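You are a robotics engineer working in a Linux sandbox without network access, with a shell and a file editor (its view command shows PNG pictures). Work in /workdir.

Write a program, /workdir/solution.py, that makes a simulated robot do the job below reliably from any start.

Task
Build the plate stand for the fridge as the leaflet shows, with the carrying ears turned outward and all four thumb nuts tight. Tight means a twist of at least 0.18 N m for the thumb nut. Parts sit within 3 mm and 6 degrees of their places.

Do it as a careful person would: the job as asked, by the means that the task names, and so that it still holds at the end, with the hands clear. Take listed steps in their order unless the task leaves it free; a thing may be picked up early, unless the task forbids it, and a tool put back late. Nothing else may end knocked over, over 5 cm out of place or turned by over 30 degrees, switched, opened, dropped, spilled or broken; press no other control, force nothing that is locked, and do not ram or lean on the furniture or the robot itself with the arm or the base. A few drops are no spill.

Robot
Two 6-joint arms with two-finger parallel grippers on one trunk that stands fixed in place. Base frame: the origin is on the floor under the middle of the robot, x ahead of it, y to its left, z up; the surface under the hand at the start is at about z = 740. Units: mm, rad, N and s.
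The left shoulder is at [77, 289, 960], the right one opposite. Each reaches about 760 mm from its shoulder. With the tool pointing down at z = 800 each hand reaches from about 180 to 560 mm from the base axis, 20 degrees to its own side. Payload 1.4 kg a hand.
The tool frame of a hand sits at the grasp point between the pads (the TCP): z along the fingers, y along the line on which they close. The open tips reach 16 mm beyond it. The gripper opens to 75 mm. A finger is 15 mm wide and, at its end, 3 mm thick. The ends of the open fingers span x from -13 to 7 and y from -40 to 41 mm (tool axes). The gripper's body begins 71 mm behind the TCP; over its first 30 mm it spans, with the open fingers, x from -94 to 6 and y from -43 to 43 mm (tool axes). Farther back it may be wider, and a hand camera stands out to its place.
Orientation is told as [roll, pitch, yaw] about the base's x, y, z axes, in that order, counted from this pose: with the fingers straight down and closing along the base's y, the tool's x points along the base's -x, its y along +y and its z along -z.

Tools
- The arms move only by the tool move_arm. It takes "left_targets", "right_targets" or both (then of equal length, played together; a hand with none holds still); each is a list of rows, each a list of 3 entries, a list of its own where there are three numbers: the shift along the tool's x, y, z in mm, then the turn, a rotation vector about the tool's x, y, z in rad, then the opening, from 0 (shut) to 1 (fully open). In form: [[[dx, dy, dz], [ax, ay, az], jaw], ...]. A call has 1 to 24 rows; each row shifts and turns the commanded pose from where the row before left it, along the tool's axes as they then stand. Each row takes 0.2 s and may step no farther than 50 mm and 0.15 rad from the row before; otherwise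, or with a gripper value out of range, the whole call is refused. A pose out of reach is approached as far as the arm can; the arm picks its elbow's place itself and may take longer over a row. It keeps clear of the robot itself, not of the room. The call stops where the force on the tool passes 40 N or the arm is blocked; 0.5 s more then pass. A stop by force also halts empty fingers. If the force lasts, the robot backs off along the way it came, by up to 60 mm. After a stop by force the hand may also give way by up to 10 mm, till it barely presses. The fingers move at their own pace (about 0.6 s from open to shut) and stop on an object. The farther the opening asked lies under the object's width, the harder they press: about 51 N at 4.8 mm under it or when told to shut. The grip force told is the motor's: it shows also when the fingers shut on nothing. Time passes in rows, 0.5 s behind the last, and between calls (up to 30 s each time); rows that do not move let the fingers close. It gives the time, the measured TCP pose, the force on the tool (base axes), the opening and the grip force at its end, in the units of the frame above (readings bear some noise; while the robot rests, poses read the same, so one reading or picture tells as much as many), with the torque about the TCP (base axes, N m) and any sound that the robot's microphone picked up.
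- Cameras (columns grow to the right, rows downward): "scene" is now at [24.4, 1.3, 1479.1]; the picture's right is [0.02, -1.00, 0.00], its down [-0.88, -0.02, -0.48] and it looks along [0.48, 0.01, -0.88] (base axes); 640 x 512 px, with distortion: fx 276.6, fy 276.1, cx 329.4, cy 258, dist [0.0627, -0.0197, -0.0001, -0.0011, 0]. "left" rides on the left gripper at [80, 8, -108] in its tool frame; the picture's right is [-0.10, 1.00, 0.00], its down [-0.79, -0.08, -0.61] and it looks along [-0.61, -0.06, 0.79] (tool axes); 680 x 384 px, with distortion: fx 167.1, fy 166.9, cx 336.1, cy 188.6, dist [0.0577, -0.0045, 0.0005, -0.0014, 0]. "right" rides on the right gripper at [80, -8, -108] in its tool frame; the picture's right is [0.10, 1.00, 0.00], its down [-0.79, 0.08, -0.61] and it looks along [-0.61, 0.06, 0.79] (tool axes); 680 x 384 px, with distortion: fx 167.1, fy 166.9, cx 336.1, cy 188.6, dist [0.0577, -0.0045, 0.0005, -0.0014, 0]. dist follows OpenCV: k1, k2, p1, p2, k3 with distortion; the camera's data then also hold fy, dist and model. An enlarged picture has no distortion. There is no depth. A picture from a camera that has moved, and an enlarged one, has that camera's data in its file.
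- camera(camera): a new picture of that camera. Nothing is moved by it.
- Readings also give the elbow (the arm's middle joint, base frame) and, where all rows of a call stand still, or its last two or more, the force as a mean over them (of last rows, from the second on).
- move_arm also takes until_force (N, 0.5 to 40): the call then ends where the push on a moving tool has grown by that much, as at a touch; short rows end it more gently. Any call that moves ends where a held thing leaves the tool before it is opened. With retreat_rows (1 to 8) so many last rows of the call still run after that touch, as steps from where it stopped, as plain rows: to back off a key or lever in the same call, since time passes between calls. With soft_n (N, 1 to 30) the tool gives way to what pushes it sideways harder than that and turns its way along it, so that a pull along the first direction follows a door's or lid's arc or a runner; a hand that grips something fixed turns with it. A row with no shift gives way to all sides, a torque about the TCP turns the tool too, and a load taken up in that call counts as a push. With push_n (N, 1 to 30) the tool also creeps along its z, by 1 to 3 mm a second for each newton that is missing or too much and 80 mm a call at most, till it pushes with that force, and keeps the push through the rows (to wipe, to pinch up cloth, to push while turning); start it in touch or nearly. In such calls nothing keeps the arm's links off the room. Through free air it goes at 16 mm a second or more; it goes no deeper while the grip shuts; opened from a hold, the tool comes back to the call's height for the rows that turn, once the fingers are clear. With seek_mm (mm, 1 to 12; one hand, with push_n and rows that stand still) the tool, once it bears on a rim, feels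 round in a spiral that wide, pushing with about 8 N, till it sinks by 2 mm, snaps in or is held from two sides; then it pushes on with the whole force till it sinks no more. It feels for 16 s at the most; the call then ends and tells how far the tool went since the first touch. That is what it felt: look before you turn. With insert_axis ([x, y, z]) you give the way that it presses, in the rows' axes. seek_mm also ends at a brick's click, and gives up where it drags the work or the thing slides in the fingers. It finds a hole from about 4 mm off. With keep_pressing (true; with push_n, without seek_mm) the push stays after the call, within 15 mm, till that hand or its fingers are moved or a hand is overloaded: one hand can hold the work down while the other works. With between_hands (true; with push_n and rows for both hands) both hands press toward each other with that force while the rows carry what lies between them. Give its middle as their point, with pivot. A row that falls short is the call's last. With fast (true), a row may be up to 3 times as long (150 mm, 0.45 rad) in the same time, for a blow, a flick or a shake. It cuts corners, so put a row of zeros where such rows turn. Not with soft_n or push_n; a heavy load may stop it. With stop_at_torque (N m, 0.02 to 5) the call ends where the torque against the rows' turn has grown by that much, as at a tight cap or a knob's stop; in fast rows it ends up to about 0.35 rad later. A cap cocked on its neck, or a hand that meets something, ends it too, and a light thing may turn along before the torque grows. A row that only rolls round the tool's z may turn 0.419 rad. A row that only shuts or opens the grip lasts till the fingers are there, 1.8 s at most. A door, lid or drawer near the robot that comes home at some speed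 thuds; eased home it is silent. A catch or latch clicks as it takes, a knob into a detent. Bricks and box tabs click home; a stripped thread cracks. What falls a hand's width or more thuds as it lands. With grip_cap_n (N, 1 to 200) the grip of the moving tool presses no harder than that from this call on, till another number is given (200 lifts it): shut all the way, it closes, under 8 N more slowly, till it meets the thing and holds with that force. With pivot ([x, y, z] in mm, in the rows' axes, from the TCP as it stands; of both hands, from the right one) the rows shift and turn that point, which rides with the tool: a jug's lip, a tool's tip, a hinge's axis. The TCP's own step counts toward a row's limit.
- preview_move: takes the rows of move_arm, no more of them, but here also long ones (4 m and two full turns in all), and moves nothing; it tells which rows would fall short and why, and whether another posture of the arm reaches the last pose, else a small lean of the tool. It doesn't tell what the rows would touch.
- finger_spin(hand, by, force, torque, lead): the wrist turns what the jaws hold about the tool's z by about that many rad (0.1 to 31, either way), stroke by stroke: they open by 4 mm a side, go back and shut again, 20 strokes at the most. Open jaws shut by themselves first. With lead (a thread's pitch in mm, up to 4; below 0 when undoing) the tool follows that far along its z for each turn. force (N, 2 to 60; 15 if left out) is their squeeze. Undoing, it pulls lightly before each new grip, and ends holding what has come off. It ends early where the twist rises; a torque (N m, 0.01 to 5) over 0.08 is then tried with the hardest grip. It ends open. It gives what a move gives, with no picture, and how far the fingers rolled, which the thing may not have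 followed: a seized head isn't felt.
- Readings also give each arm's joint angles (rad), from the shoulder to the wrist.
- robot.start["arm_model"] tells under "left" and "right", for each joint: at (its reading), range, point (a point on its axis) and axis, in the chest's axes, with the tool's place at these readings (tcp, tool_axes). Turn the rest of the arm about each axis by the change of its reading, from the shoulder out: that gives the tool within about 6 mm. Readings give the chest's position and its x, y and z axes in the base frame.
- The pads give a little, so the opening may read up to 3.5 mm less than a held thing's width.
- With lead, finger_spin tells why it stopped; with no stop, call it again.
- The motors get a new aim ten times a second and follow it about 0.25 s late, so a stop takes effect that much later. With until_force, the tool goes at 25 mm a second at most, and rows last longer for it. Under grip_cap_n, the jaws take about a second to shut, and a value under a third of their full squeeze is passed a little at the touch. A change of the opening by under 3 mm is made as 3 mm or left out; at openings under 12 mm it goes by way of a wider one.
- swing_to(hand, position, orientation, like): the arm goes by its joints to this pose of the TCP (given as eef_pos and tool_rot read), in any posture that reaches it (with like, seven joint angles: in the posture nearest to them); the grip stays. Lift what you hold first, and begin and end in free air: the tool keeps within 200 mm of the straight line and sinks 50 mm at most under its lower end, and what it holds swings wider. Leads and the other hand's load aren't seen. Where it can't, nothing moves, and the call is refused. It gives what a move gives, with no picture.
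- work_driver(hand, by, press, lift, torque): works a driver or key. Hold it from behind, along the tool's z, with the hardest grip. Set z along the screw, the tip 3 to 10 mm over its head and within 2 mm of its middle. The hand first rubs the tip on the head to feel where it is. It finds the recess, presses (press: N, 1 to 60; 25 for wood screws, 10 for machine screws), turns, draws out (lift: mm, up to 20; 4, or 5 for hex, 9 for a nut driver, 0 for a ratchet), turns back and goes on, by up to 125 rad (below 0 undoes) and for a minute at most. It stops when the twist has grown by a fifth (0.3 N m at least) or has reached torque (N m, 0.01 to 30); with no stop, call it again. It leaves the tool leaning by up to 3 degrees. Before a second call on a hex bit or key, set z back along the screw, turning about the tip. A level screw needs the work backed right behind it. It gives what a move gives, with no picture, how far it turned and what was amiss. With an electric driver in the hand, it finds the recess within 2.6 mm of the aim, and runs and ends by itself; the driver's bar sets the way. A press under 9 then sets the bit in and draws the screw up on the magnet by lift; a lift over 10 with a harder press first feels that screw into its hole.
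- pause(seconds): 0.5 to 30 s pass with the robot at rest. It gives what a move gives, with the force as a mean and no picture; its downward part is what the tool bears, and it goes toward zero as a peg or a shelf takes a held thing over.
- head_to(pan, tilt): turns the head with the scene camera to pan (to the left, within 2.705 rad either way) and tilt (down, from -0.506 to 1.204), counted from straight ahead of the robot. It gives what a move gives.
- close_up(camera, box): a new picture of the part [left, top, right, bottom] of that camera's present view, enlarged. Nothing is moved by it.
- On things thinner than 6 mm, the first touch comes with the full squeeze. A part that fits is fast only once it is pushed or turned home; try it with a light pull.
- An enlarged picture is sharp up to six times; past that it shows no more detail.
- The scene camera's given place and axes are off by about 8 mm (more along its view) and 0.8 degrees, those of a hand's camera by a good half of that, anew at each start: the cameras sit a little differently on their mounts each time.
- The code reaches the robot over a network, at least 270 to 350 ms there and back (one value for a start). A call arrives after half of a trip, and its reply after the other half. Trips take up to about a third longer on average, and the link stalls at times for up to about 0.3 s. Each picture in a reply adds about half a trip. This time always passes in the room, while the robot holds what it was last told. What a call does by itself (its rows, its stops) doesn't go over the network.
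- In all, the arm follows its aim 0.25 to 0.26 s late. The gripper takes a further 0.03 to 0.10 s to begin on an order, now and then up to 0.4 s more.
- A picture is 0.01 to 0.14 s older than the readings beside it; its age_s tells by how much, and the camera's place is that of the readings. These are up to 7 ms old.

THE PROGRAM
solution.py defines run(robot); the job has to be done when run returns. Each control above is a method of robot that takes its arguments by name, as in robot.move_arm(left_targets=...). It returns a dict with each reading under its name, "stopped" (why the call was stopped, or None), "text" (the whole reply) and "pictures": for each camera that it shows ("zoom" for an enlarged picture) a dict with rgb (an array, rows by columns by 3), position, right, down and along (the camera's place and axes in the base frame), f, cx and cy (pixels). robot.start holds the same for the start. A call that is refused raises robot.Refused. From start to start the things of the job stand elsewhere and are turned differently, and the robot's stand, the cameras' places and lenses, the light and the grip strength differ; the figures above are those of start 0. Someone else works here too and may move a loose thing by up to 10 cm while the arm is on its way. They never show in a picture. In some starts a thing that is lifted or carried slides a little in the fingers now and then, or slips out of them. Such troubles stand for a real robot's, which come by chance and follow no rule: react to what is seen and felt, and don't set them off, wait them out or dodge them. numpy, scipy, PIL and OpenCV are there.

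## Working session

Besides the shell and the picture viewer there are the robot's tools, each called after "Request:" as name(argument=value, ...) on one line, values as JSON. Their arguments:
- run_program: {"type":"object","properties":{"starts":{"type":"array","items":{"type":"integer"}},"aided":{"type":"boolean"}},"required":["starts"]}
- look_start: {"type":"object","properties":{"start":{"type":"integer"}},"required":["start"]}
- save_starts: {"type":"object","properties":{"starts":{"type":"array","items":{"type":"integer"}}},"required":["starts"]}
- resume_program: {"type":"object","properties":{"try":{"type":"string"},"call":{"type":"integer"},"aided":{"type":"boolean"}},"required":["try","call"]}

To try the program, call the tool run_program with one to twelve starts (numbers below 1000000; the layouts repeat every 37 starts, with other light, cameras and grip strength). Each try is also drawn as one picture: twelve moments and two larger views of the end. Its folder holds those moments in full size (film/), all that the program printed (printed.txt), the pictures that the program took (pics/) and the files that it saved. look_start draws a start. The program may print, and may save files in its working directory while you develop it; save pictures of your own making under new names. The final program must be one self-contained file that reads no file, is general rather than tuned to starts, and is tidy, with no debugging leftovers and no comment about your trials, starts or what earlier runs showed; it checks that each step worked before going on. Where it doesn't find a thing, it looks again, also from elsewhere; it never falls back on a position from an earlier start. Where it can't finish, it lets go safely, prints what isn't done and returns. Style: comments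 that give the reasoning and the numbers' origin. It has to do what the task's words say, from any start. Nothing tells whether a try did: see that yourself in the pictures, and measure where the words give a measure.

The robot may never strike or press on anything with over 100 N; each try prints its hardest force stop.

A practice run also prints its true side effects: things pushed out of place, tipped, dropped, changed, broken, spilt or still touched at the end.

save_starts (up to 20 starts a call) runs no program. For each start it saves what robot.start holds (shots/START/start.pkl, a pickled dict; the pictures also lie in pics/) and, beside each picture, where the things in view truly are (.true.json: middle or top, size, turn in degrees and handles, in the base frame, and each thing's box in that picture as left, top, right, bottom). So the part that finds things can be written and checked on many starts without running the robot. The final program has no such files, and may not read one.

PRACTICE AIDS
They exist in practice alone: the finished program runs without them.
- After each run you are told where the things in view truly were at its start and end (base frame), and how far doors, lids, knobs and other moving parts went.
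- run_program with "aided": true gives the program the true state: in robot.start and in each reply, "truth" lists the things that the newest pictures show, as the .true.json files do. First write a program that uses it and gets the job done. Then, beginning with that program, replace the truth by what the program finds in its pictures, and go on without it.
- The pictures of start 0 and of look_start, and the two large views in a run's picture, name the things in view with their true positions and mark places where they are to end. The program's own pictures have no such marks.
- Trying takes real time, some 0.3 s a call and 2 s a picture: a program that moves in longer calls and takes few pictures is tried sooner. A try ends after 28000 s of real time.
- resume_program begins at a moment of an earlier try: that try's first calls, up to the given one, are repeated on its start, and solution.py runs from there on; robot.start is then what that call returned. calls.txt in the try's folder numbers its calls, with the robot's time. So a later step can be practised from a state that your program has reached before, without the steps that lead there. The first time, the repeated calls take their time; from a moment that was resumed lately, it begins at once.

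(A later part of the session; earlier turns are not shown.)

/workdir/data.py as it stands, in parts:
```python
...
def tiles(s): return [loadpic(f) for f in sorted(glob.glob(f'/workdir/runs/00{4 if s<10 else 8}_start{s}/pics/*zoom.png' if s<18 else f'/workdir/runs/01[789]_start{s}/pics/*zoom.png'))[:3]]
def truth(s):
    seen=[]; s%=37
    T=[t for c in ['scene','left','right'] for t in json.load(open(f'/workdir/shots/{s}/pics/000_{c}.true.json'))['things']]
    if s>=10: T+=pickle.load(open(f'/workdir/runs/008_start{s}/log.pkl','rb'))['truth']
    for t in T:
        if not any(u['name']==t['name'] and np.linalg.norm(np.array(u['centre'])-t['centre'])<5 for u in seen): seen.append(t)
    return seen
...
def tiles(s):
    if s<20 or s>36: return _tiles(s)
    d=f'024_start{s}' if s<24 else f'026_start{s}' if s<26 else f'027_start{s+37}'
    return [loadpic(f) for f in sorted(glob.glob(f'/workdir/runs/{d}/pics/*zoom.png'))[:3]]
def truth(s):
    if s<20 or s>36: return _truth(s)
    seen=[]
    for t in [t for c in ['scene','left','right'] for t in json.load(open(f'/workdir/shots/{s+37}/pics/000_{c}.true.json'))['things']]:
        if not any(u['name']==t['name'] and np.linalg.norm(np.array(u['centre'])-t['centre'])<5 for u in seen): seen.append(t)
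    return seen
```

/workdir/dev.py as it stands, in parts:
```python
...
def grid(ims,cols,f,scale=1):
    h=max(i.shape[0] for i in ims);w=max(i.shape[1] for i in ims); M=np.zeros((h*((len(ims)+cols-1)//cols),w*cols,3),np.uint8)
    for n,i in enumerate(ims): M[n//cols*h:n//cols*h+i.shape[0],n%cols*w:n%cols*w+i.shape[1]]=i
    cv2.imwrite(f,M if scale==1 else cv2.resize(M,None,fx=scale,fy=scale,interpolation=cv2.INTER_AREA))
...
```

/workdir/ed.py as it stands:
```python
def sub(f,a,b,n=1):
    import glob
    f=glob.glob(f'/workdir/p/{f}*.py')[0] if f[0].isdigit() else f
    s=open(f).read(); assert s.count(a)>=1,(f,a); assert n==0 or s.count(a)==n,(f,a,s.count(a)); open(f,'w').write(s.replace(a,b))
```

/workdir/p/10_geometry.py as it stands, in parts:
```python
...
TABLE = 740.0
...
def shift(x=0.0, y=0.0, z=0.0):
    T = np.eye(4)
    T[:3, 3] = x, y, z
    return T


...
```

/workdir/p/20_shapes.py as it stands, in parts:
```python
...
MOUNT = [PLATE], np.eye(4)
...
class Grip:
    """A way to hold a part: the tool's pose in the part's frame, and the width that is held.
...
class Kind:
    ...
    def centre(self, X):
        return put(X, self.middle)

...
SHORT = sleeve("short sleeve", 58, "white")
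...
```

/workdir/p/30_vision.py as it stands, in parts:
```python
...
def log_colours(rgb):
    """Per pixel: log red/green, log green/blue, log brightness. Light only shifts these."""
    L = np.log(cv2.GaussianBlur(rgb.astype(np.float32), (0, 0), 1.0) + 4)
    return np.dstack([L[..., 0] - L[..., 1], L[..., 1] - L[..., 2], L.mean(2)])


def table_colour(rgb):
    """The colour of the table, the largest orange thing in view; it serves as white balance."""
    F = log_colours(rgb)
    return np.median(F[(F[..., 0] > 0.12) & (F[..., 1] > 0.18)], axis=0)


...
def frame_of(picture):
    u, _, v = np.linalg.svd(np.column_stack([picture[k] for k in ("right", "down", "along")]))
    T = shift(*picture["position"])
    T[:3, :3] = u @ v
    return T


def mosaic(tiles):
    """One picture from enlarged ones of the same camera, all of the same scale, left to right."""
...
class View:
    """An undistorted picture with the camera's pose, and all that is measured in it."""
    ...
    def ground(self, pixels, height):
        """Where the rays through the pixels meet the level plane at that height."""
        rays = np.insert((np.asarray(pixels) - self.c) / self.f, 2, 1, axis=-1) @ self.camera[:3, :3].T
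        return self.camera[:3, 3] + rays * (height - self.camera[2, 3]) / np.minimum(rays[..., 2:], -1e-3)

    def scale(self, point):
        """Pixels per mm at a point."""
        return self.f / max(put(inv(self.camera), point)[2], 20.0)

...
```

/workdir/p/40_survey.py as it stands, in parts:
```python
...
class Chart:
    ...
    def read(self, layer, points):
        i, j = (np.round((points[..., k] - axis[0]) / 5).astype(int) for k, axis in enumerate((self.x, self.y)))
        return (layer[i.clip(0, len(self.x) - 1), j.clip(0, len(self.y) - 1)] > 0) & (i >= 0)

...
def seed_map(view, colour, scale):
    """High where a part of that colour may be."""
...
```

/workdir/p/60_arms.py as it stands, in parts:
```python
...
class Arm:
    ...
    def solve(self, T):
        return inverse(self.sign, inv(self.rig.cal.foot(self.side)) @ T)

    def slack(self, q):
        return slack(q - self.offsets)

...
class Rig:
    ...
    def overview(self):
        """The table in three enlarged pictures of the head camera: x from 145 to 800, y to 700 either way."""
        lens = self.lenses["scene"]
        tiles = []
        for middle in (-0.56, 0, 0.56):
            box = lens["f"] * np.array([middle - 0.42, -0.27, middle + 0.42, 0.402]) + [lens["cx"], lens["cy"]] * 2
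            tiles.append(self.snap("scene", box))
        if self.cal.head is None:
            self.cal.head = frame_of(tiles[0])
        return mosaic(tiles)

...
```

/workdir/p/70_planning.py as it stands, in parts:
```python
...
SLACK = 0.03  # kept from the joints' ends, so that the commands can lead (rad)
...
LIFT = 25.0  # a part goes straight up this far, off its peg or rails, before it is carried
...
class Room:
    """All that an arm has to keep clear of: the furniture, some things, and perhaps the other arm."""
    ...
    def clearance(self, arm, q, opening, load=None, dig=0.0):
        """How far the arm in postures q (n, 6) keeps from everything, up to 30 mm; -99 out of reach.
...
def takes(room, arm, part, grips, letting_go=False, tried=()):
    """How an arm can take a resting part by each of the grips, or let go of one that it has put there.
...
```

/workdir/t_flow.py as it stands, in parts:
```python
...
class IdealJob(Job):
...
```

```bash
cd /workdir; python3 -c "
from data import *
for s in range(37):
  print(s,[(t['name'][:2],*map(int,t['centre']),t.get('tilt',0)) for t in truth(s) if 'sleeve' in t['name'] and (t['centre'][0]>700 or t.get('tilt',0)>20)])
for t in truth(25):
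    if 'sleeve' in t['name'] or 'leaf' in t['name']: print({k:t[k] for k in t if k!='box'})"; grep -hv "^A thumb" tmp/fa.txt tmp/fb.txt | grep "^3[06]"
```

```text
0 [('sh', 521, -180, 748, 90)]
1 []
2 [('sh', 715, -127, 769, 0)]
3 []
4 []
5 []
6 []
7 [('sh', 705, -420, 769, 0)]
8 []
9 []
10 []
11 [('sh', 457, -35, 748, 90)]
12 []
13 []
14 [('sh', 442, -187, 748, 90)]
15 []
16 []
17 []
18 []
19 []
20 [('sh', 764, -240, 769, 0)]
21 []
22 []
23 []
24 []
25 [('sh', 754, -187, 769, 0), ('sh', 655, -196, 748, 90), ('sh', 766, -235, 769, 0)]
26 [('sh', 720, -231, 769, 0)]
27 []
28 []
29 []
30 []
31 []
32 []
33 []
34 []
35 []
36 [('sh', 474, -83, 748, 90)]
{'name': 'short sleeve', 'centre': [754.0, -187.0, 769.0], 'size': [18.0, 18.0, 58.0], 'yaw': 24.0, 'tilt': 0, 'foot_top_z': [740.0, 798.0]}
{'name': 'long sleeve', 'centre': [585.0, -149.0, 787.0], 'size': [18.0, 18.0, 78.0], 'yaw': -90.0, 'tilt': 0, 'foot_top_z': [748.0, 826.0]}
{'name': 'short sleeve', 'centre': [655.0, -196.0, 748.0], 'size': [18.0, 18.0, 58.0], 'yaw': -98.0, 'tilt': 90, 'foot_top_z': [737.0, 760.0]}
{'name': 'long sleeve', 'centre': [585.0, -203.0, 787.0], 'size': [18.0, 18.0, 78.0], 'yaw': -90.0, 'tilt': 0, 'foot_top_z': [748.0, 826.0]}
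{'name': 'short sleeve', 'centre': [525.0, -257.0, 777.0], 'size': [18.0, 18.0, 58.0], 'yaw': -90.0, 'tilt': 0, 'foot_top_z': [748.0, 806.0]}
{'name': 'long sleeve', 'centre': [585.0, -257.0, 787.0], 'size': [18.0, 18.0, 78.0], 'yaw': -90.0, 'tilt': 0, 'foot_top_z': [748.0, 826.0]}
{'name': 'short sleeve', 'centre': [766.0, -235.0, 769.0], 'size': [18.0, 18.0, 58.0], 'yaw': 155.0, 'tilt': 0, 'foot_top_z': [740.0, 798.0]}
{'name': 'long sleeve', 'centre': [585.0, -311.0, 787.0], 'size': [18.0, 18.0, 78.0], 'yaw': -90.0, 'tilt': 0, 'foot_top_z': [748.0, 826.0]}
```

View /workdir/tmp/sv25.png

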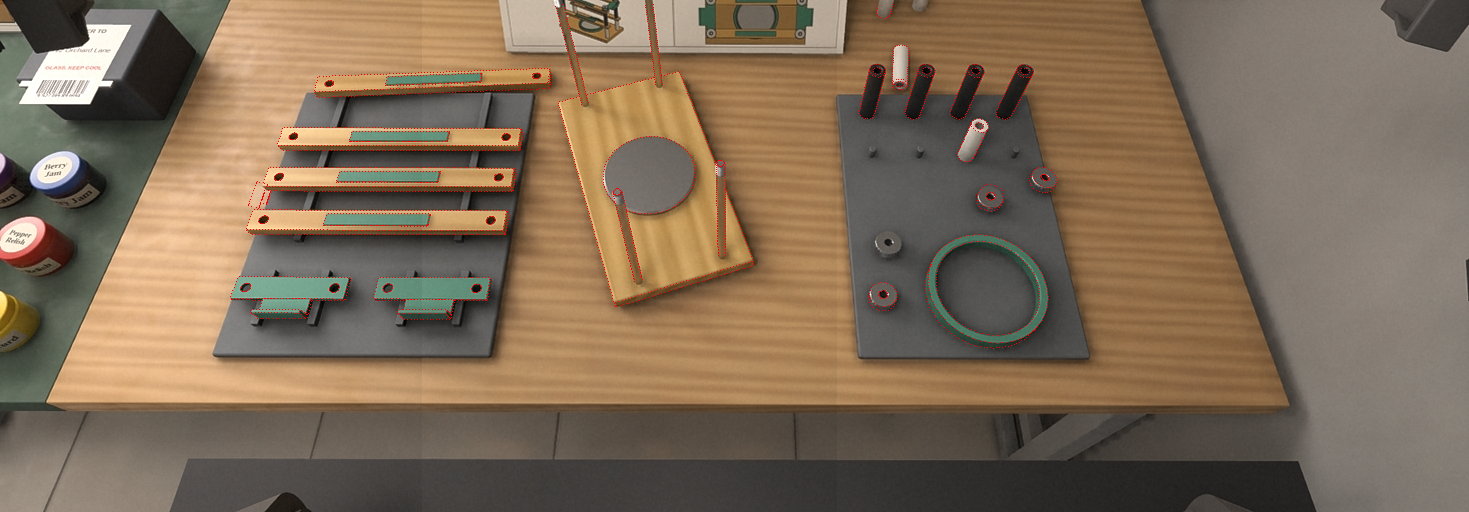

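```bash
cd /workdir; sed -n '/^class Grip/,$p' p/20_shapes.py; cat > t_25b.py <<'E'
exec(open('t_flow.py').read().split("for n in map")[0])
j=IdealJob(25); p=[p for p in j.parts if p.kind is SHORT and p.centre[0]>740][0]; arm=j.arms[1]
print(p.centre,j.chart.leaflet)
for name,room in (('full',j.room(without=p)),('empty',Room(j.chart,[]))):
    c=takes(room,arm,p,SHORT.grips).cost; print(name,c[np.isfinite(c)],np.flatnonzero(np.isfinite(c)))
X=p.X@SHORT.same
for g,grip in enumerate(SHORT.grips):
    T=X@grip.pose; q=arm.solve(T); s=arm.slack(q); c=room.clearance(arm,q,32,dig=9); k=c.argmax()
    if (s>0).any(): print('  g',g,'best gap %.1f'%c[k],'reachable',(s>SLACK).sum(),s.max(),T[k,:3,2],'lift ok',arm.slack(arm.solve(shift(z=LIFT)@T[k])))
E
OMP_NUM_THREADS=1 python3 t_25b.py
```

```text
class Grip:
    """A way to hold a part: the tool's pose in the part's frame, and the width that is held.

    The pads' middle, 7 mm short of the tips, comes to `point`; the jaws close along the part's
    y, turned by `yaw`. `pitch` tips the tool about that line (above 0: the camera goes down).
    `side` (180: from below) and `lean` tip it the other way, and `skew` adds to the yaw. The jaws
    take lean and skew out as they shut, so `held` is the tool's pose from then on. Only a `final` grip can put the part in its place. A part that rights
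    itself may be put down `settle` degrees aslant; `release` is its pose then, counted from
    that in which it comes to rest.
    """

    def __init__(self, point, width, pitch=0, lean=0, side=0, yaw=0, skew=0, cost=0.0, final=True, settle=0):
        self.pose, self.held = (shift(*point) @ turn(2, np.radians(yaw + k * skew)) @ turn(0, np.radians(side + k * lean))
                                @ turn(1, -np.radians(pitch)) @ DOWN @ shift(z=7 - TIP) for k in (1, 0))
        self.span = width / np.cos(np.radians(skew)) + 20 * np.tan(np.radians(abs(skew)))  # what the open jaws have to clear
        self.release = shift(*point) @ shift(z=abs(settle) / 10) @ turn(1, np.radians(settle)) @ inv(shift(*point))
        self.width, self.final = width, final and not side
        self.cost = cost + (pitch / 45) ** 2 + abs(lean) / 5 + abs(skew) / 3

    def as_held(self, hold):
        """This grip as it has turned out."""
        grip = copy.copy(self)
        grip.pose, grip.held, grip.span = hold, hold, self.width
        return grip


class Kind:
    """A kind of part. `same` lists turns that change nothing, `rests` how it may lie."""

    def __init__(self, name, body, same, rests, grips, holes=((0, 0),)):
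        self.name, self.body, self.same, self.rests, self.grips = name, body, np.array(same), rests, grips
        self.holes = np.array([(x, y, 0.0) for x, y in holes])
        self.corners = np.vstack([s.corners for s in body])
        self.middle = (self.corners.min(0) + self.corners.max(0)) / 2
        self.size = norm(self.corners - self.middle, axis=1).max()
        self.round = len(self.same) > 2

    def centre(self, X):
        return put(X, self.middle)

    def bottom(self, X):
        return put(X, self.corners)[:, 2].min()

    def resting(self, R, xy, floor):
        """The pose with turn R that has its middle over xy and its lowest point on the floor."""
        return shift(*(xy[:2] - self.centre(R)[:2]), floor - self.bottom(R)) @ R


def tipped(axis, degrees, count):
    return list(turn(2, around(count)) @ turn(axis, np.radians(degrees)))


def sleeve(name, length, colour):
    over = shift(z=length) @ turn(1, np.pi)
    grips = [Grip((0, 0, z), 18, pitch, cost=cost) for z, cost in ((length - 15, 0), (length / 2, 0.5))
             for pitch in (-25, -12, 0, 15, 28, 40, 50, 60, 75, 90)]
    # One that lies far off, end on, is only reached with the fingers pointing outward.
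    grips += [Grip((0, 0, length - 12), 18, pitch, final=False) for pitch in (-42, -55, -70)]
    return Kind(name, [Tube(0, length, 9, 4.5, colour, chamfer=1.2)], [*turn(2, around(24)), *(turn(2, around(24)) @ over)],
                [np.eye(4)] + tipped(1, 90, 24)[:12], grips)


ROD_X, ROD_Y, ROD_TOP, BOARD_TOP, BOSS_TOP = 120.0, 45.0, 192.0, 18.0, 23.0
SHOULDER = 177.0  # below its thread, a rod is a little thicker
RODS = [(x * ROD_X, y * ROD_Y) for x in (1, -1) for y in (1, -1)]
HOLE = 4.8  # radius of the holes in bars and ears

# Board and boss have rounded edges, which show 2 mm lower than their tops.
STAND = Kind("base", [Box((-134.7, -74.6, 4.2), (134.7, 74.6, BOARD_TOP - 2), "pine"),
                      Tube(BOARD_TOP - 2, BOSS_TOP - 1.8, 50.8, 0, "grey", rims=(1,))]
             + [Tube(*size, at=rod, rims=rims) for rod in RODS
                for size, rims in (((BOARD_TOP, ROD_TOP - 1, 3.9), ()), ((ROD_TOP - 1, ROD_TOP, 3.1), (1,)))],
             turn(2, around(2)), tipped(0, 0, 72)[:36], [])
RING = Kind("ring", [Tube(0, 14, 60, 52, "green")], [*turn(2, around(24)), *(turn(2, around(24)) @ shift(z=14) @ turn(1, np.pi))],
            [np.eye(4)], [Grip((0, 56, 14), 8, pitch, yaw=yaw) for yaw in (0, 180) for pitch in (0, 15)])
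SHORT = sleeve("short sleeve", 58, "white")
LONG = sleeve("long sleeve", 78, "black")
BAR = Kind("bar", [Box((-135, -12, 0), (135, 12, 10), "wood", [(x, 0, HOLE) for x in (ROD_X, -ROD_X)]),
                   Box((-55, -7, 10), (55, 7, 11), "green")],
           turn(2, around(2)), tipped(0, 0, 60)[:30] + tipped(0, 180, 60)[:30] + tipped(0, 90, 60),
           [Grip((x, 0, 8.5), 24, pitch, lean, cost=abs(x) / 50, final=abs(x) < 60)
            for x in (0, 20, -20, 55, -55, 95, -95) for pitch in (-25, -12, 0, 12, 25, 42)
            for lean in ((0, 7, -7, 14, -14) if abs(x) != 20 else (0,))]
           # Far off, the hand only reaches with its fingers pointing outward.
           + [Grip((x, 0, 8.5), 24, 42, lean, skew=skew, final=False) for x in (0, 55, -55, 85, -85)
              for skew in (20, -20, 35, -35, 45, -45) for lean in (0, 9 * np.sign(skew))]
           + [Grip((x, y, z), width, pitch, lean, side, cost=abs(x) / 100) for x in (65, -65, 95, -95) for pitch in (-25, 0, 20, 42)
              for y, z, width, side, leans in ((0, 1.5, 24, 180, (0, 10, -10)), (-5, 5, 10, 90, (0,)), (5, 5, 10, -90, (0,))) for lean in leans],
           [(ROD_X, 0), (-ROD_X, 0)])
EAR = Kind("ear", [Box((-57, -12, 0), (57, 12, 4), "green", [(x, 0, HOLE) for x in (ROD_Y, -ROD_Y)]),
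                   Box((-24, 12, 0), (24, 28.3, 4), "green"), Box((-24, 28.3, 0), (24, 32, 15.5), "green")],
           [np.eye(4)], tipped(0, 0, 36) + tipped(0, 164, 36),
           [Grip((x, 10, z), 44, pitch, side=side, yaw=yaw, cost=abs(x) / 24) for yaw in (0, 180) for pitch in (-20, 0, 15, 28, 40)
            for x, z, side in ((0, 6, 0), (12, 6, 0), (-12, 6, 0), (14, -3, 180), (-14, -3, 180))]
           # Where the hand has no room for these: leaning away from its lip, by the lip's ends, or by one end of its strip.
           + [Grip((0, 10, 9), 44, pitch, lean * np.cos(np.radians(yaw)), yaw=yaw) for yaw in (0, 180) for pitch in (0, 20) for lean in (10, 18)]
           + [Grip((0, 25, 7), 48, pitch, lean, yaw=yaw, cost=1) for yaw in (90, -90) for pitch in (-25, 0, 20, 40, 55) for lean in (0, 10, -10)]
           + [Grip((x, 0, 6), 24, pitch, yaw=yaw, cost=2, final=False) for yaw in (0, 180) for pitch in (-25, 0, 20, 40) for x in (42, -42)],
           [(ROD_Y, 0), (-ROD_Y, 0)])
NUT = Kind("thumb nut", [Tube(5.3, 15, 13.5, 4.35, "steel"), Tube(0, 5.3, 7.5, 4.35, "steel", rims=(-1,))],
           turn(2, around(24)),
           [np.eye(4), turn(1, np.pi)] + [R for tilt, n in ((22, 8), (45, 12), (68, 16), (90, 16)) for R in tipped(1, tilt, n)],
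           # It falls back on its hub from up to 38 degrees, as its weight lies 9.6 mm over a foot 7.5 mm in radius.
           [Grip((0, 0, 11), 27, pitch, final=pitch == 0, settle=np.clip(0.45 * pitch, -20, 20))
            for pitch in (0, -15, 15, -30, 30, -45, 45, -60, 60, -75, 75, -90, 90)]
           + [Grip((0, 0, 7), 27, pitch, side=180) for pitch in range(-75, 76, 25)])
KIT = {RING: 1, SHORT: 4, BAR: 4, LONG: 4, EAR: 2, NUT: 4}

# The leaflet's steps 2 to 8: the kind of part, and its places in the stand's frame. Each layer
# lies on the one before. An ear's lip is on its +y side, which has to point away from the middle.
LOWER_BARS = BOARD_TOP + 58
UPPER_BARS = LOWER_BARS + 10 + 78
STEPS = [(RING, [shift(z=BOARD_TOP)]),
         (SHORT, [shift(*rod, BOARD_TOP) for rod in RODS]),
         (BAR, [shift(0, y, LOWER_BARS) for y in (ROD_Y, -ROD_Y)]),
         (LONG, [shift(*rod, LOWER_BARS + 10) for rod in RODS]),
         (BAR, [shift(0, y, UPPER_BARS) for y in (ROD_Y, -ROD_Y)]),
         (EAR, [shift(end * ROD_X, 0, UPPER_BARS + 10) @ turn(2, -end * np.pi / 2) for end in (1, -1)]),
         (NUT, [shift(*rod, UPPER_BARS + 14) for rod in RODS])]


[ 756.64 -186.56  769.01] [[ 695.91 -135.  ]
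 [ 688.69  305.  ]]
full [] []
empty [] []
  g 7 best gap -2.2 reachable 4 0.19672437870031417 [ 0.76  0.43 -0.49] lift ok 0.12258096435641608
  g 8 best gap -30.8 reachable 6 0.3413851958310623 [ 0.69  0.68 -0.25] lift ok 0.16297144346312187
  g 9 best gap -63.3 reachable 6 0.35570539306374926 [0.71 0.71 0.01] lift ok 0.19171381131123388
  g 17 best gap -16.2 reachable 4 0.190710119546655 [ 0.76  0.43 -0.49] lift ok 0.12115318612168291
  g 18 best gap -44.8 reachable 6 0.329522709046839 [ 0.69  0.68 -0.25] lift ok 0.1515734618680396
  g 19 best gap -77.2 reachable 6 0.3358068359092363 [0.71 0.71 0.01] lift ok 0.16820532355000045
  g 22 best gap -99.0 reachable 1 0.04784355475150415 [-0.93  0.   -0.36] lift ok -1.0
```

```bash
cd /workdir; python3 - <<'E'
exec(open('ed.py').read())
sub('20','''    # One that lies far off, end on, is only reached with the fingers pointing outward.
''','''    # Far off, the fingers have to point outward. If it stands, its very top keeps the camera off the table.
    grips += [Grip((0, 0, length - 7), 18, pitch, cost=1) for pitch in (55, 60, 65)]
''')
sub('60','middle - 0.42, -0.27, middle + 0.42, 0.402','middle - 0.42, -0.3, middle + 0.42, 0.372')
sub('60','x from 145 to 800, y to 700 either way','x from 160 to 830, y to 700 either way')
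E
OMP_NUM_THREADS=1 python3 t_25b.py;  grep -hv "^A thumb" tmp/fa.txt tmp/fb.txt | grep "^3[06]"; python3 - <<'E'
import cv2,numpy as np
a=cv2.imread('/workdir/tmp/sv27.png'); b=cv2.imread('/workdir/tmp/sv28.png'); c=cv2.imread('/workdir/tmp/sv29.png')
cv2.imwrite('/workdir/tmp/m.png',cv2.resize(np.hstack([x[100:512,750:1180] for x in (a,b,c)]),None,fx=1.4,fy=1.4,interpolation=cv2.INTER_CUBIC))
E
```

```text
[ 756.64 -186.56  769.01] [[ 695.91 -135.  ]
 [ 688.69  305.  ]]
full [] []
empty [3.17 3.5 ] [20 21]
  g 7 best gap -2.2 reachable 4 0.19672437870031417 [ 0.76  0.43 -0.49] lift ok 0.12258096435641608
  g 8 best gap -30.8 reachable 6 0.3413851958310623 [ 0.69  0.68 -0.25] lift ok 0.16297144346312187
  g 9 best gap -63.3 reachable 6 0.35570539306374926 [0.71 0.71 0.01] lift ok 0.19171381131123388
  g 17 best gap -16.2 reachable 4 0.190710119546655 [ 0.76  0.43 -0.49] lift ok 0.12115318612168291
  g 18 best gap -44.8 reachable 6 0.329522709046839 [ 0.69  0.68 -0.25] lift ok 0.1515734618680396
  g 19 best gap -77.2 reachable 6 0.3358068359092363 [0.71 0.71 0.01] lift ok 0.16820532355000045
  g 20 best gap 7.1 reachable 2 0.09421415553654311 [ 0.8   0.21 -0.56] lift ok 0.085479790085626
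  g 21 best gap 5.7 reachable 4 0.19902511541373025 [ 0.76  0.43 -0.49] lift ok 0.12200361918244074
  g 22 best gap -7.0 reachable 4 0.2673890242907043 [ 0.79  0.45 -0.41] lift ok 0.20863562319850715
  g 25 best gap -99.0 reachable 1 0.04784355475150415 [-0.93  0.   -0.36] lift ok -1.0
36 t117 rows4952  vp31 vp33 riR15 shR49v36 shR60 shR40v48 shR59 baL0x0 baL0x0 loR14 loR14 loR49 loR49 baL0x0 baL11lx0 eaL0 eaR54 thR0[1.2] thR0[1.1] thL0[1.0] thR45>(280,-140,748) thL0[1.2]
```

View /workdir/tmp/m.png

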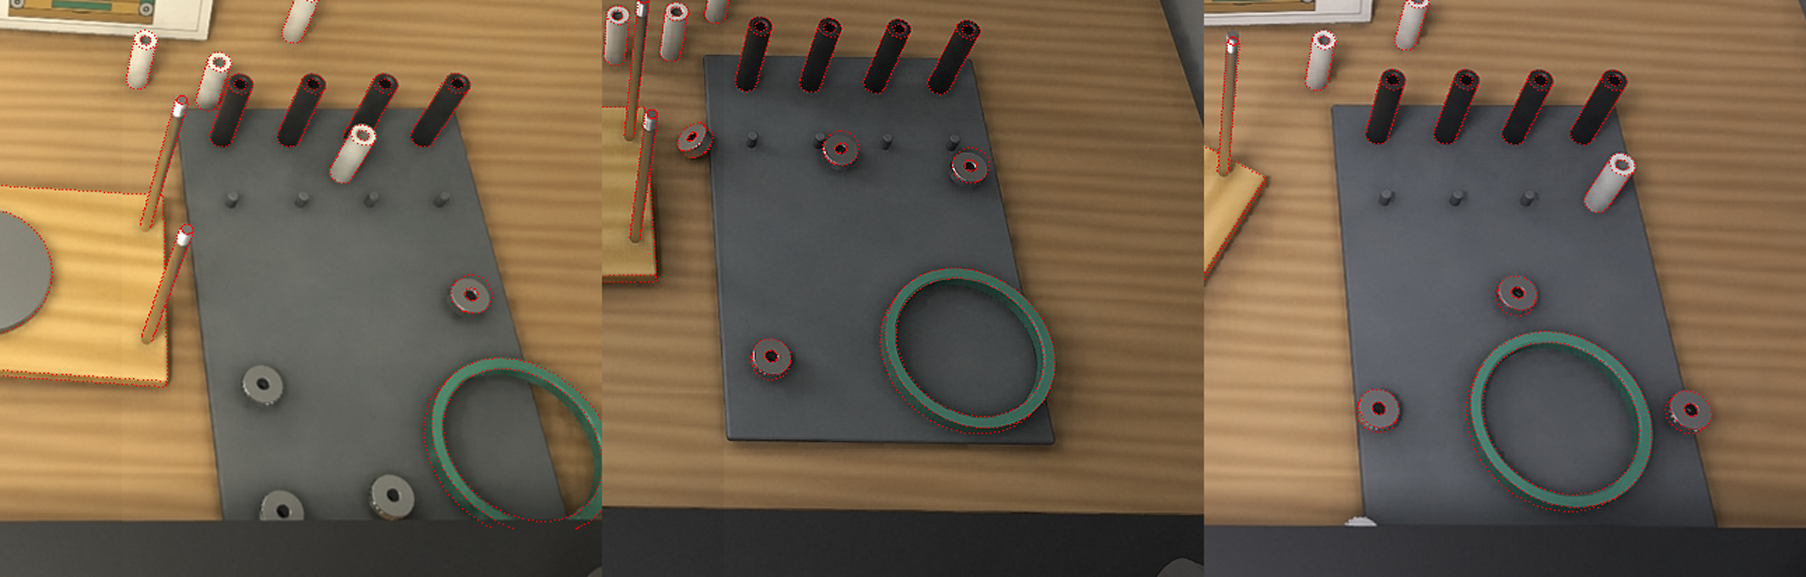

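```bash
cd /workdir; sed -n 1,131p p/30_vision.py; cat t_nuts.py; cat nuts.sh
```

```text
# ------------------------------------------------------------------------------------ vision

def log_colours(rgb):
    """Per pixel: log red/green, log green/blue, log brightness. Light only shifts these."""
    L = np.log(cv2.GaussianBlur(rgb.astype(np.float32), (0, 0), 1.0) + 4)
    return np.dstack([L[..., 0] - L[..., 1], L[..., 1] - L[..., 2], L.mean(2)])


def table_colour(rgb):
    """The colour of the table, the largest orange thing in view; it serves as white balance."""
    F = log_colours(rgb)
    return np.median(F[(F[..., 0] > 0.12) & (F[..., 1] > 0.18)], axis=0)


def ramp(value, zero, one):
    return np.clip((value - zero) / (one - zero), 0, 1).astype(np.float32)


def frame_of(picture):
    u, _, v = np.linalg.svd(np.column_stack([picture[k] for k in ("right", "down", "along")]))
    T = shift(*picture["position"])
    T[:3, :3] = u @ v
    return T


def mosaic(tiles):
    """One picture from enlarged ones of the same camera, all of the same scale, left to right."""
    corners = np.round([(tiles[0]["cx"] - t["cx"], tiles[0]["cy"] - t["cy"]) for t in tiles])
    whole = dict(tiles[0], rgb=np.zeros((len(tiles[0]["rgb"]), int(corners[-1, 0]) + tiles[-1]["rgb"].shape[1], 3), np.uint8))
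    for tile, (x, _) in zip(tiles, corners):
        k = whole["f"] / tile["f"]
        M = np.array([[k, 0, whole["cx"] - k * tile["cx"]], [0, k, whole["cy"] - k * tile["cy"]]])
        moved = cv2.warpAffine(tile["rgb"], M, whole["rgb"].shape[1::-1], flags=cv2.INTER_CUBIC, borderMode=cv2.BORDER_REPLICATE)
        whole["rgb"][:, int(x) + 8 * (x > 0):] = moved[:, int(x) + 8 * (x > 0):]
    return whole


class Fit:
    """A fitted pose X, the share of its outline that lies on edges, and what the picture says
    about it: `info` is the inverse covariance of a small twist of `frame`."""

    def __init__(self, X, pixels=np.empty((0, 2)), on_edge=np.empty(0), info=None, frame=None):
        self.X, self.pixels, self.on_edge, self.info, self.frame = X, pixels, on_edge, info, frame
        self.count, self.good, self.colour = len(pixels), on_edge.sum() / max(len(pixels), 1), 0.0

    @property
    def explained(self):
        """The length of outline on edges less that off them, in cells of 8 pixels, so that no edge counts twice."""
        on, off = (len(np.unique(self.pixels[which] // 8, axis=0)) for which in (self.on_edge > 0.3, self.on_edge <= 0.3))
        return on - off


class View:
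    """An undistorted picture with the camera's pose, and all that is measured in it."""

    # Brightness and two colour differences: pine on the table differs in colour only.
    MIX = np.array([[0.33, 0.34, 0.33], [1.6, -1.6, 0], [0.6, 0.6, -1.2]], np.float32)

    def __init__(self, picture, camera, white, screens=()):
        self.rgb, self.camera, self.screens = picture["rgb"], camera, list(screens)
        self.f, self.c = picture["f"], np.array([picture["cx"], picture["cy"]])
        self.size = np.array(self.rgb.shape[1::-1])
        # The root evens out edge strength between light and dark things.
        soft = cv2.GaussianBlur(self.rgb.astype(np.float32), (0, 0), 0.8)
        self.image = 20 * np.sqrt(soft + 8) @ self.MIX.T
        self.slopes = [cv2.Sobel(self.image, -1, d, 1 - d, scale=1 / 8) for d in (1, 0)]
        self.noise = max(1.0, np.median(norm(np.dstack(self.slopes)[::4, ::4], axis=2)))
        self.free = np.ones(self.rgb.shape[:2], np.float32)
        for body, X in self.screens:
            self.free[self.silhouette(body, X, 2)] = 0
        self.colours = self.classify(white)
        self.strength = None

    def classify(self, white):
        """How much each pixel looks like each material (0 to 1). The limits lie half way
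        between the materials' measured colours, counted from that of the table."""
        red, yellow, light = np.moveaxis(log_colours(self.rgb) - white, 2, 0)
        wood = ramp(red, -0.14, -0.08) * ramp(yellow, -0.18, -0.10) * ramp(red, 0.2, 0.12)
        if wood.mean() > 0.05:
            light = light - np.clip(np.median(light[wood > 0.5]), -0.3, 0.3)
        # The light falls off across the table by as much as white differs from the mats.
        plain = wood * ramp(yellow, 0.10, 0.03) * self.free
        total, weight = (cv2.GaussianBlur(cv2.resize(m, None, fx=1 / 8, fy=1 / 8, interpolation=cv2.INTER_AREA), (0, 0), 12)
                         for m in (plain * light, plain))
        lighting = cv2.resize(total / (weight + 0.03), light.shape[::-1])
        green = ramp(red, -0.40, -0.52)
        grey = ramp(yellow, -0.12, -0.20) * (1 - green)
        # Steel is only 0.1 warmer than the mats, so it is counted from the coldest large grey thing in view.
        warmth = cv2.GaussianBlur(red + yellow, (0, 0), 1.5)
        cold = warmth[(grey * self.free > 0.9) & (light < 0) & (light > -1.3)]
        mat = np.clip(np.percentile(cold, 25), -0.7, -0.55) if len(cold) > 0.03 * grey.size else -0.62
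        maps = dict(wood=wood, green=green, grey=grey, pine=wood * ramp(yellow, 0.03, 0.10),
                    steel=grey * ramp(warmth - mat, 0.035, 0.065),
                    white=grey * ramp(light - lighting, -0.14, 0.12), black=ramp(light, -0.7, -1.0) * (1 - green))
        return {name: m * self.free for name, m in maps.items()}

    def move(self, change):
        """Takes the camera, and the hand that it rides on, to be elsewhere."""
        self.camera, self.screens = change @ self.camera, [(body, change @ X) for body, X in self.screens]

    def pixels(self, points):
        local = put(inv(self.camera), points)
        return self.c + self.f * local[..., :2] / np.maximum(local[..., 2:], 1.0)

    def ground(self, pixels, height):
        """Where the rays through the pixels meet the level plane at that height."""
        rays = np.insert((np.asarray(pixels) - self.c) / self.f, 2, 1, axis=-1) @ self.camera[:3, :3].T
        return self.camera[:3, 3] + rays * (height - self.camera[2, 3]) / np.minimum(rays[..., 2:], -1e-3)

    def scale(self, point):
        """Pixels per mm at a point."""
        return self.f / max(put(inv(self.camera), point)[2], 20.0)

    def inside(self, pixels, rim=4):
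        return ((pixels >= rim) & (pixels < self.size - 1 - rim)).all(-1)

    def read(self, image, pixels):
        u = np.clip(np.round(pixels), 0, self.size - 1).astype(int)
        return image[u[..., 1], u[..., 0]]

    def silhouette(self, body, X, grow=0):
        mask = np.zeros(self.rgb.shape[:2], np.uint8)
        for solid in body:
            u = np.clip(self.pixels(put(X, solid.corners)), -5000, 5000)
            if body is RING.body:
                for rim in np.split(u, 2):
                    cv2.polylines(mask, [np.int32(rim)], True, 1, 1 + int(16 * self.scale(X[:3, 3])))
            else:
                cv2.fillConvexPoly(mask, cv2.convexHull(np.int32(np.round(u))), 1)
        return cv2.dilate(mask, np.ones((2 * grow + 1,) * 2)) > 0

exec(open('/workdir/dev.py').read())
# candidates for nuts with their features
rows=[]
_m=merit
def merit(view,kind,fit):
    g=_m(view,kind,fit)
    if kind is NUT and fit.count:
        px=view.scale(fit.X[:3,3]); ring=view.silhouette(kind.body,fit.X,int(7*px))&~view.silhouette(kind.body,fit.X,int(3*px))
        rows.append((NUT.centre(fit.X),fit,g,view.colours['steel'][ring].mean(),view))
    return g
def crop(v,X,txt):
    c=v.pixels(NUT.centre(X)); k=2.6/v.scale(X[:3,3]); M=np.array([[k,0,70-k*c[0]],[0,k,70-k*c[1]]])
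    im=cv2.convertScaleAbs(cv2.warpAffine(v.rgb[...,::-1].copy(),M,(140,160),flags=cv2.INTER_CUBIC),alpha=1.3)
    for u in v.outline([(NUT.body,X)],gap=4/k)[1]: cv2.circle(im,tuple(np.round(M@np.r_[u,1]).astype(int)),0,(0,0,255),-1)
    for i,t in enumerate(txt): cv2.putText(im,t,(1,11+i*134+max(0,i-1)*-122),0,.38,(0,255,255))
    return im
if __name__=='__main__':
  ims=[]
  for s in map(int,sys.argv[2:]):
    P,cam,white=pickle.load(open(f'tmp/view{s}.pkl','rb')); B,parts,ch=pickle.load(open(f'tmp/sv{s}.pkl','rb'))
    v=View(P,cam,white,[([PLATE],np.eye(4))]); known=[(STAND.body,B)]+[(KINDS[n].body,X) for n,X,g in parts if n!='thumb nut']
    rows.clear(); t0=time.time(); found=search(v,Chart(v,known),B,known,{NUT:9}); print(s,'%.1f'%(time.time()-t0),len(rows),[round(p.good,2) for p in found])
    for p in found[:6]:
        c,fit,g,ring,_=min(rows,key=lambda r:abs(r[2]-p.good)); ims.append(crop(v,p.X,['%d m%.2f T%d'%(s,p.good,np.degrees(tilt_of(p.X))),'%d,%d'%tuple(p.centre[:2]),'g%.2f c%.2f r%.2f'%(fit.good,fit.colour,ring)]))
  pickle.dump(ims,open(sys.argv[1],'wb'))
export OMP_NUM_THREADS=1; (python3 t_nuts.py tmp/a.pkl $(seq 0 9) > tmp/a.txt 2>&1 & python3 t_nuts.py tmp/b.pkl $(seq 10 19) > tmp/b.txt 2>&1; wait); cat tmp/a.txt tmp/b.txt
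python3 -c "
exec(open('dev.py').read()); grid(pickle.load(open('tmp/a.pkl','rb'))+pickle.load(open('tmp/b.pkl','rb')),13,'tmp/m.jpg')"
```

```bash
cd /workdir; cat > t_c27.py <<'E'
from dev import *
ims=[]
for s in (27,20,22,32):
    P=mosaic(tiles(s)); white=table_colour(P['rgb']); v=View(P,frame_of(P),white,[MOUNT])
    red,yellow,light=np.moveaxis(log_colours(v.rgb)-white,2,0); w=cv2.GaussianBlur(red+yellow,(0,0),1.5)
    sl=np.s_[130:500,800:1200]; print(s,white)
    g=lambda m:cv2.cvtColor(np.uint8(255*np.clip(m[sl],0,1)),cv2.COLOR_GRAY2BGR)
    ims+=[v.rgb[sl][...,::-1],g((w+.8)/.5),g(v.colours['steel']),g(seed_map(v,'steel',v.scale(v.ground(v.size/2,TABLE))))]
grid(ims,4,'tmp/m.png',.9)
E
OMP_NUM_THREADS=1 python3 t_c27.py
```

```text
27 [0.23 0.44 4.95]
20 [0.26 0.39 4.66]
22 [0.2  0.37 4.82]
32 [0.2  0.35 4.85]
```

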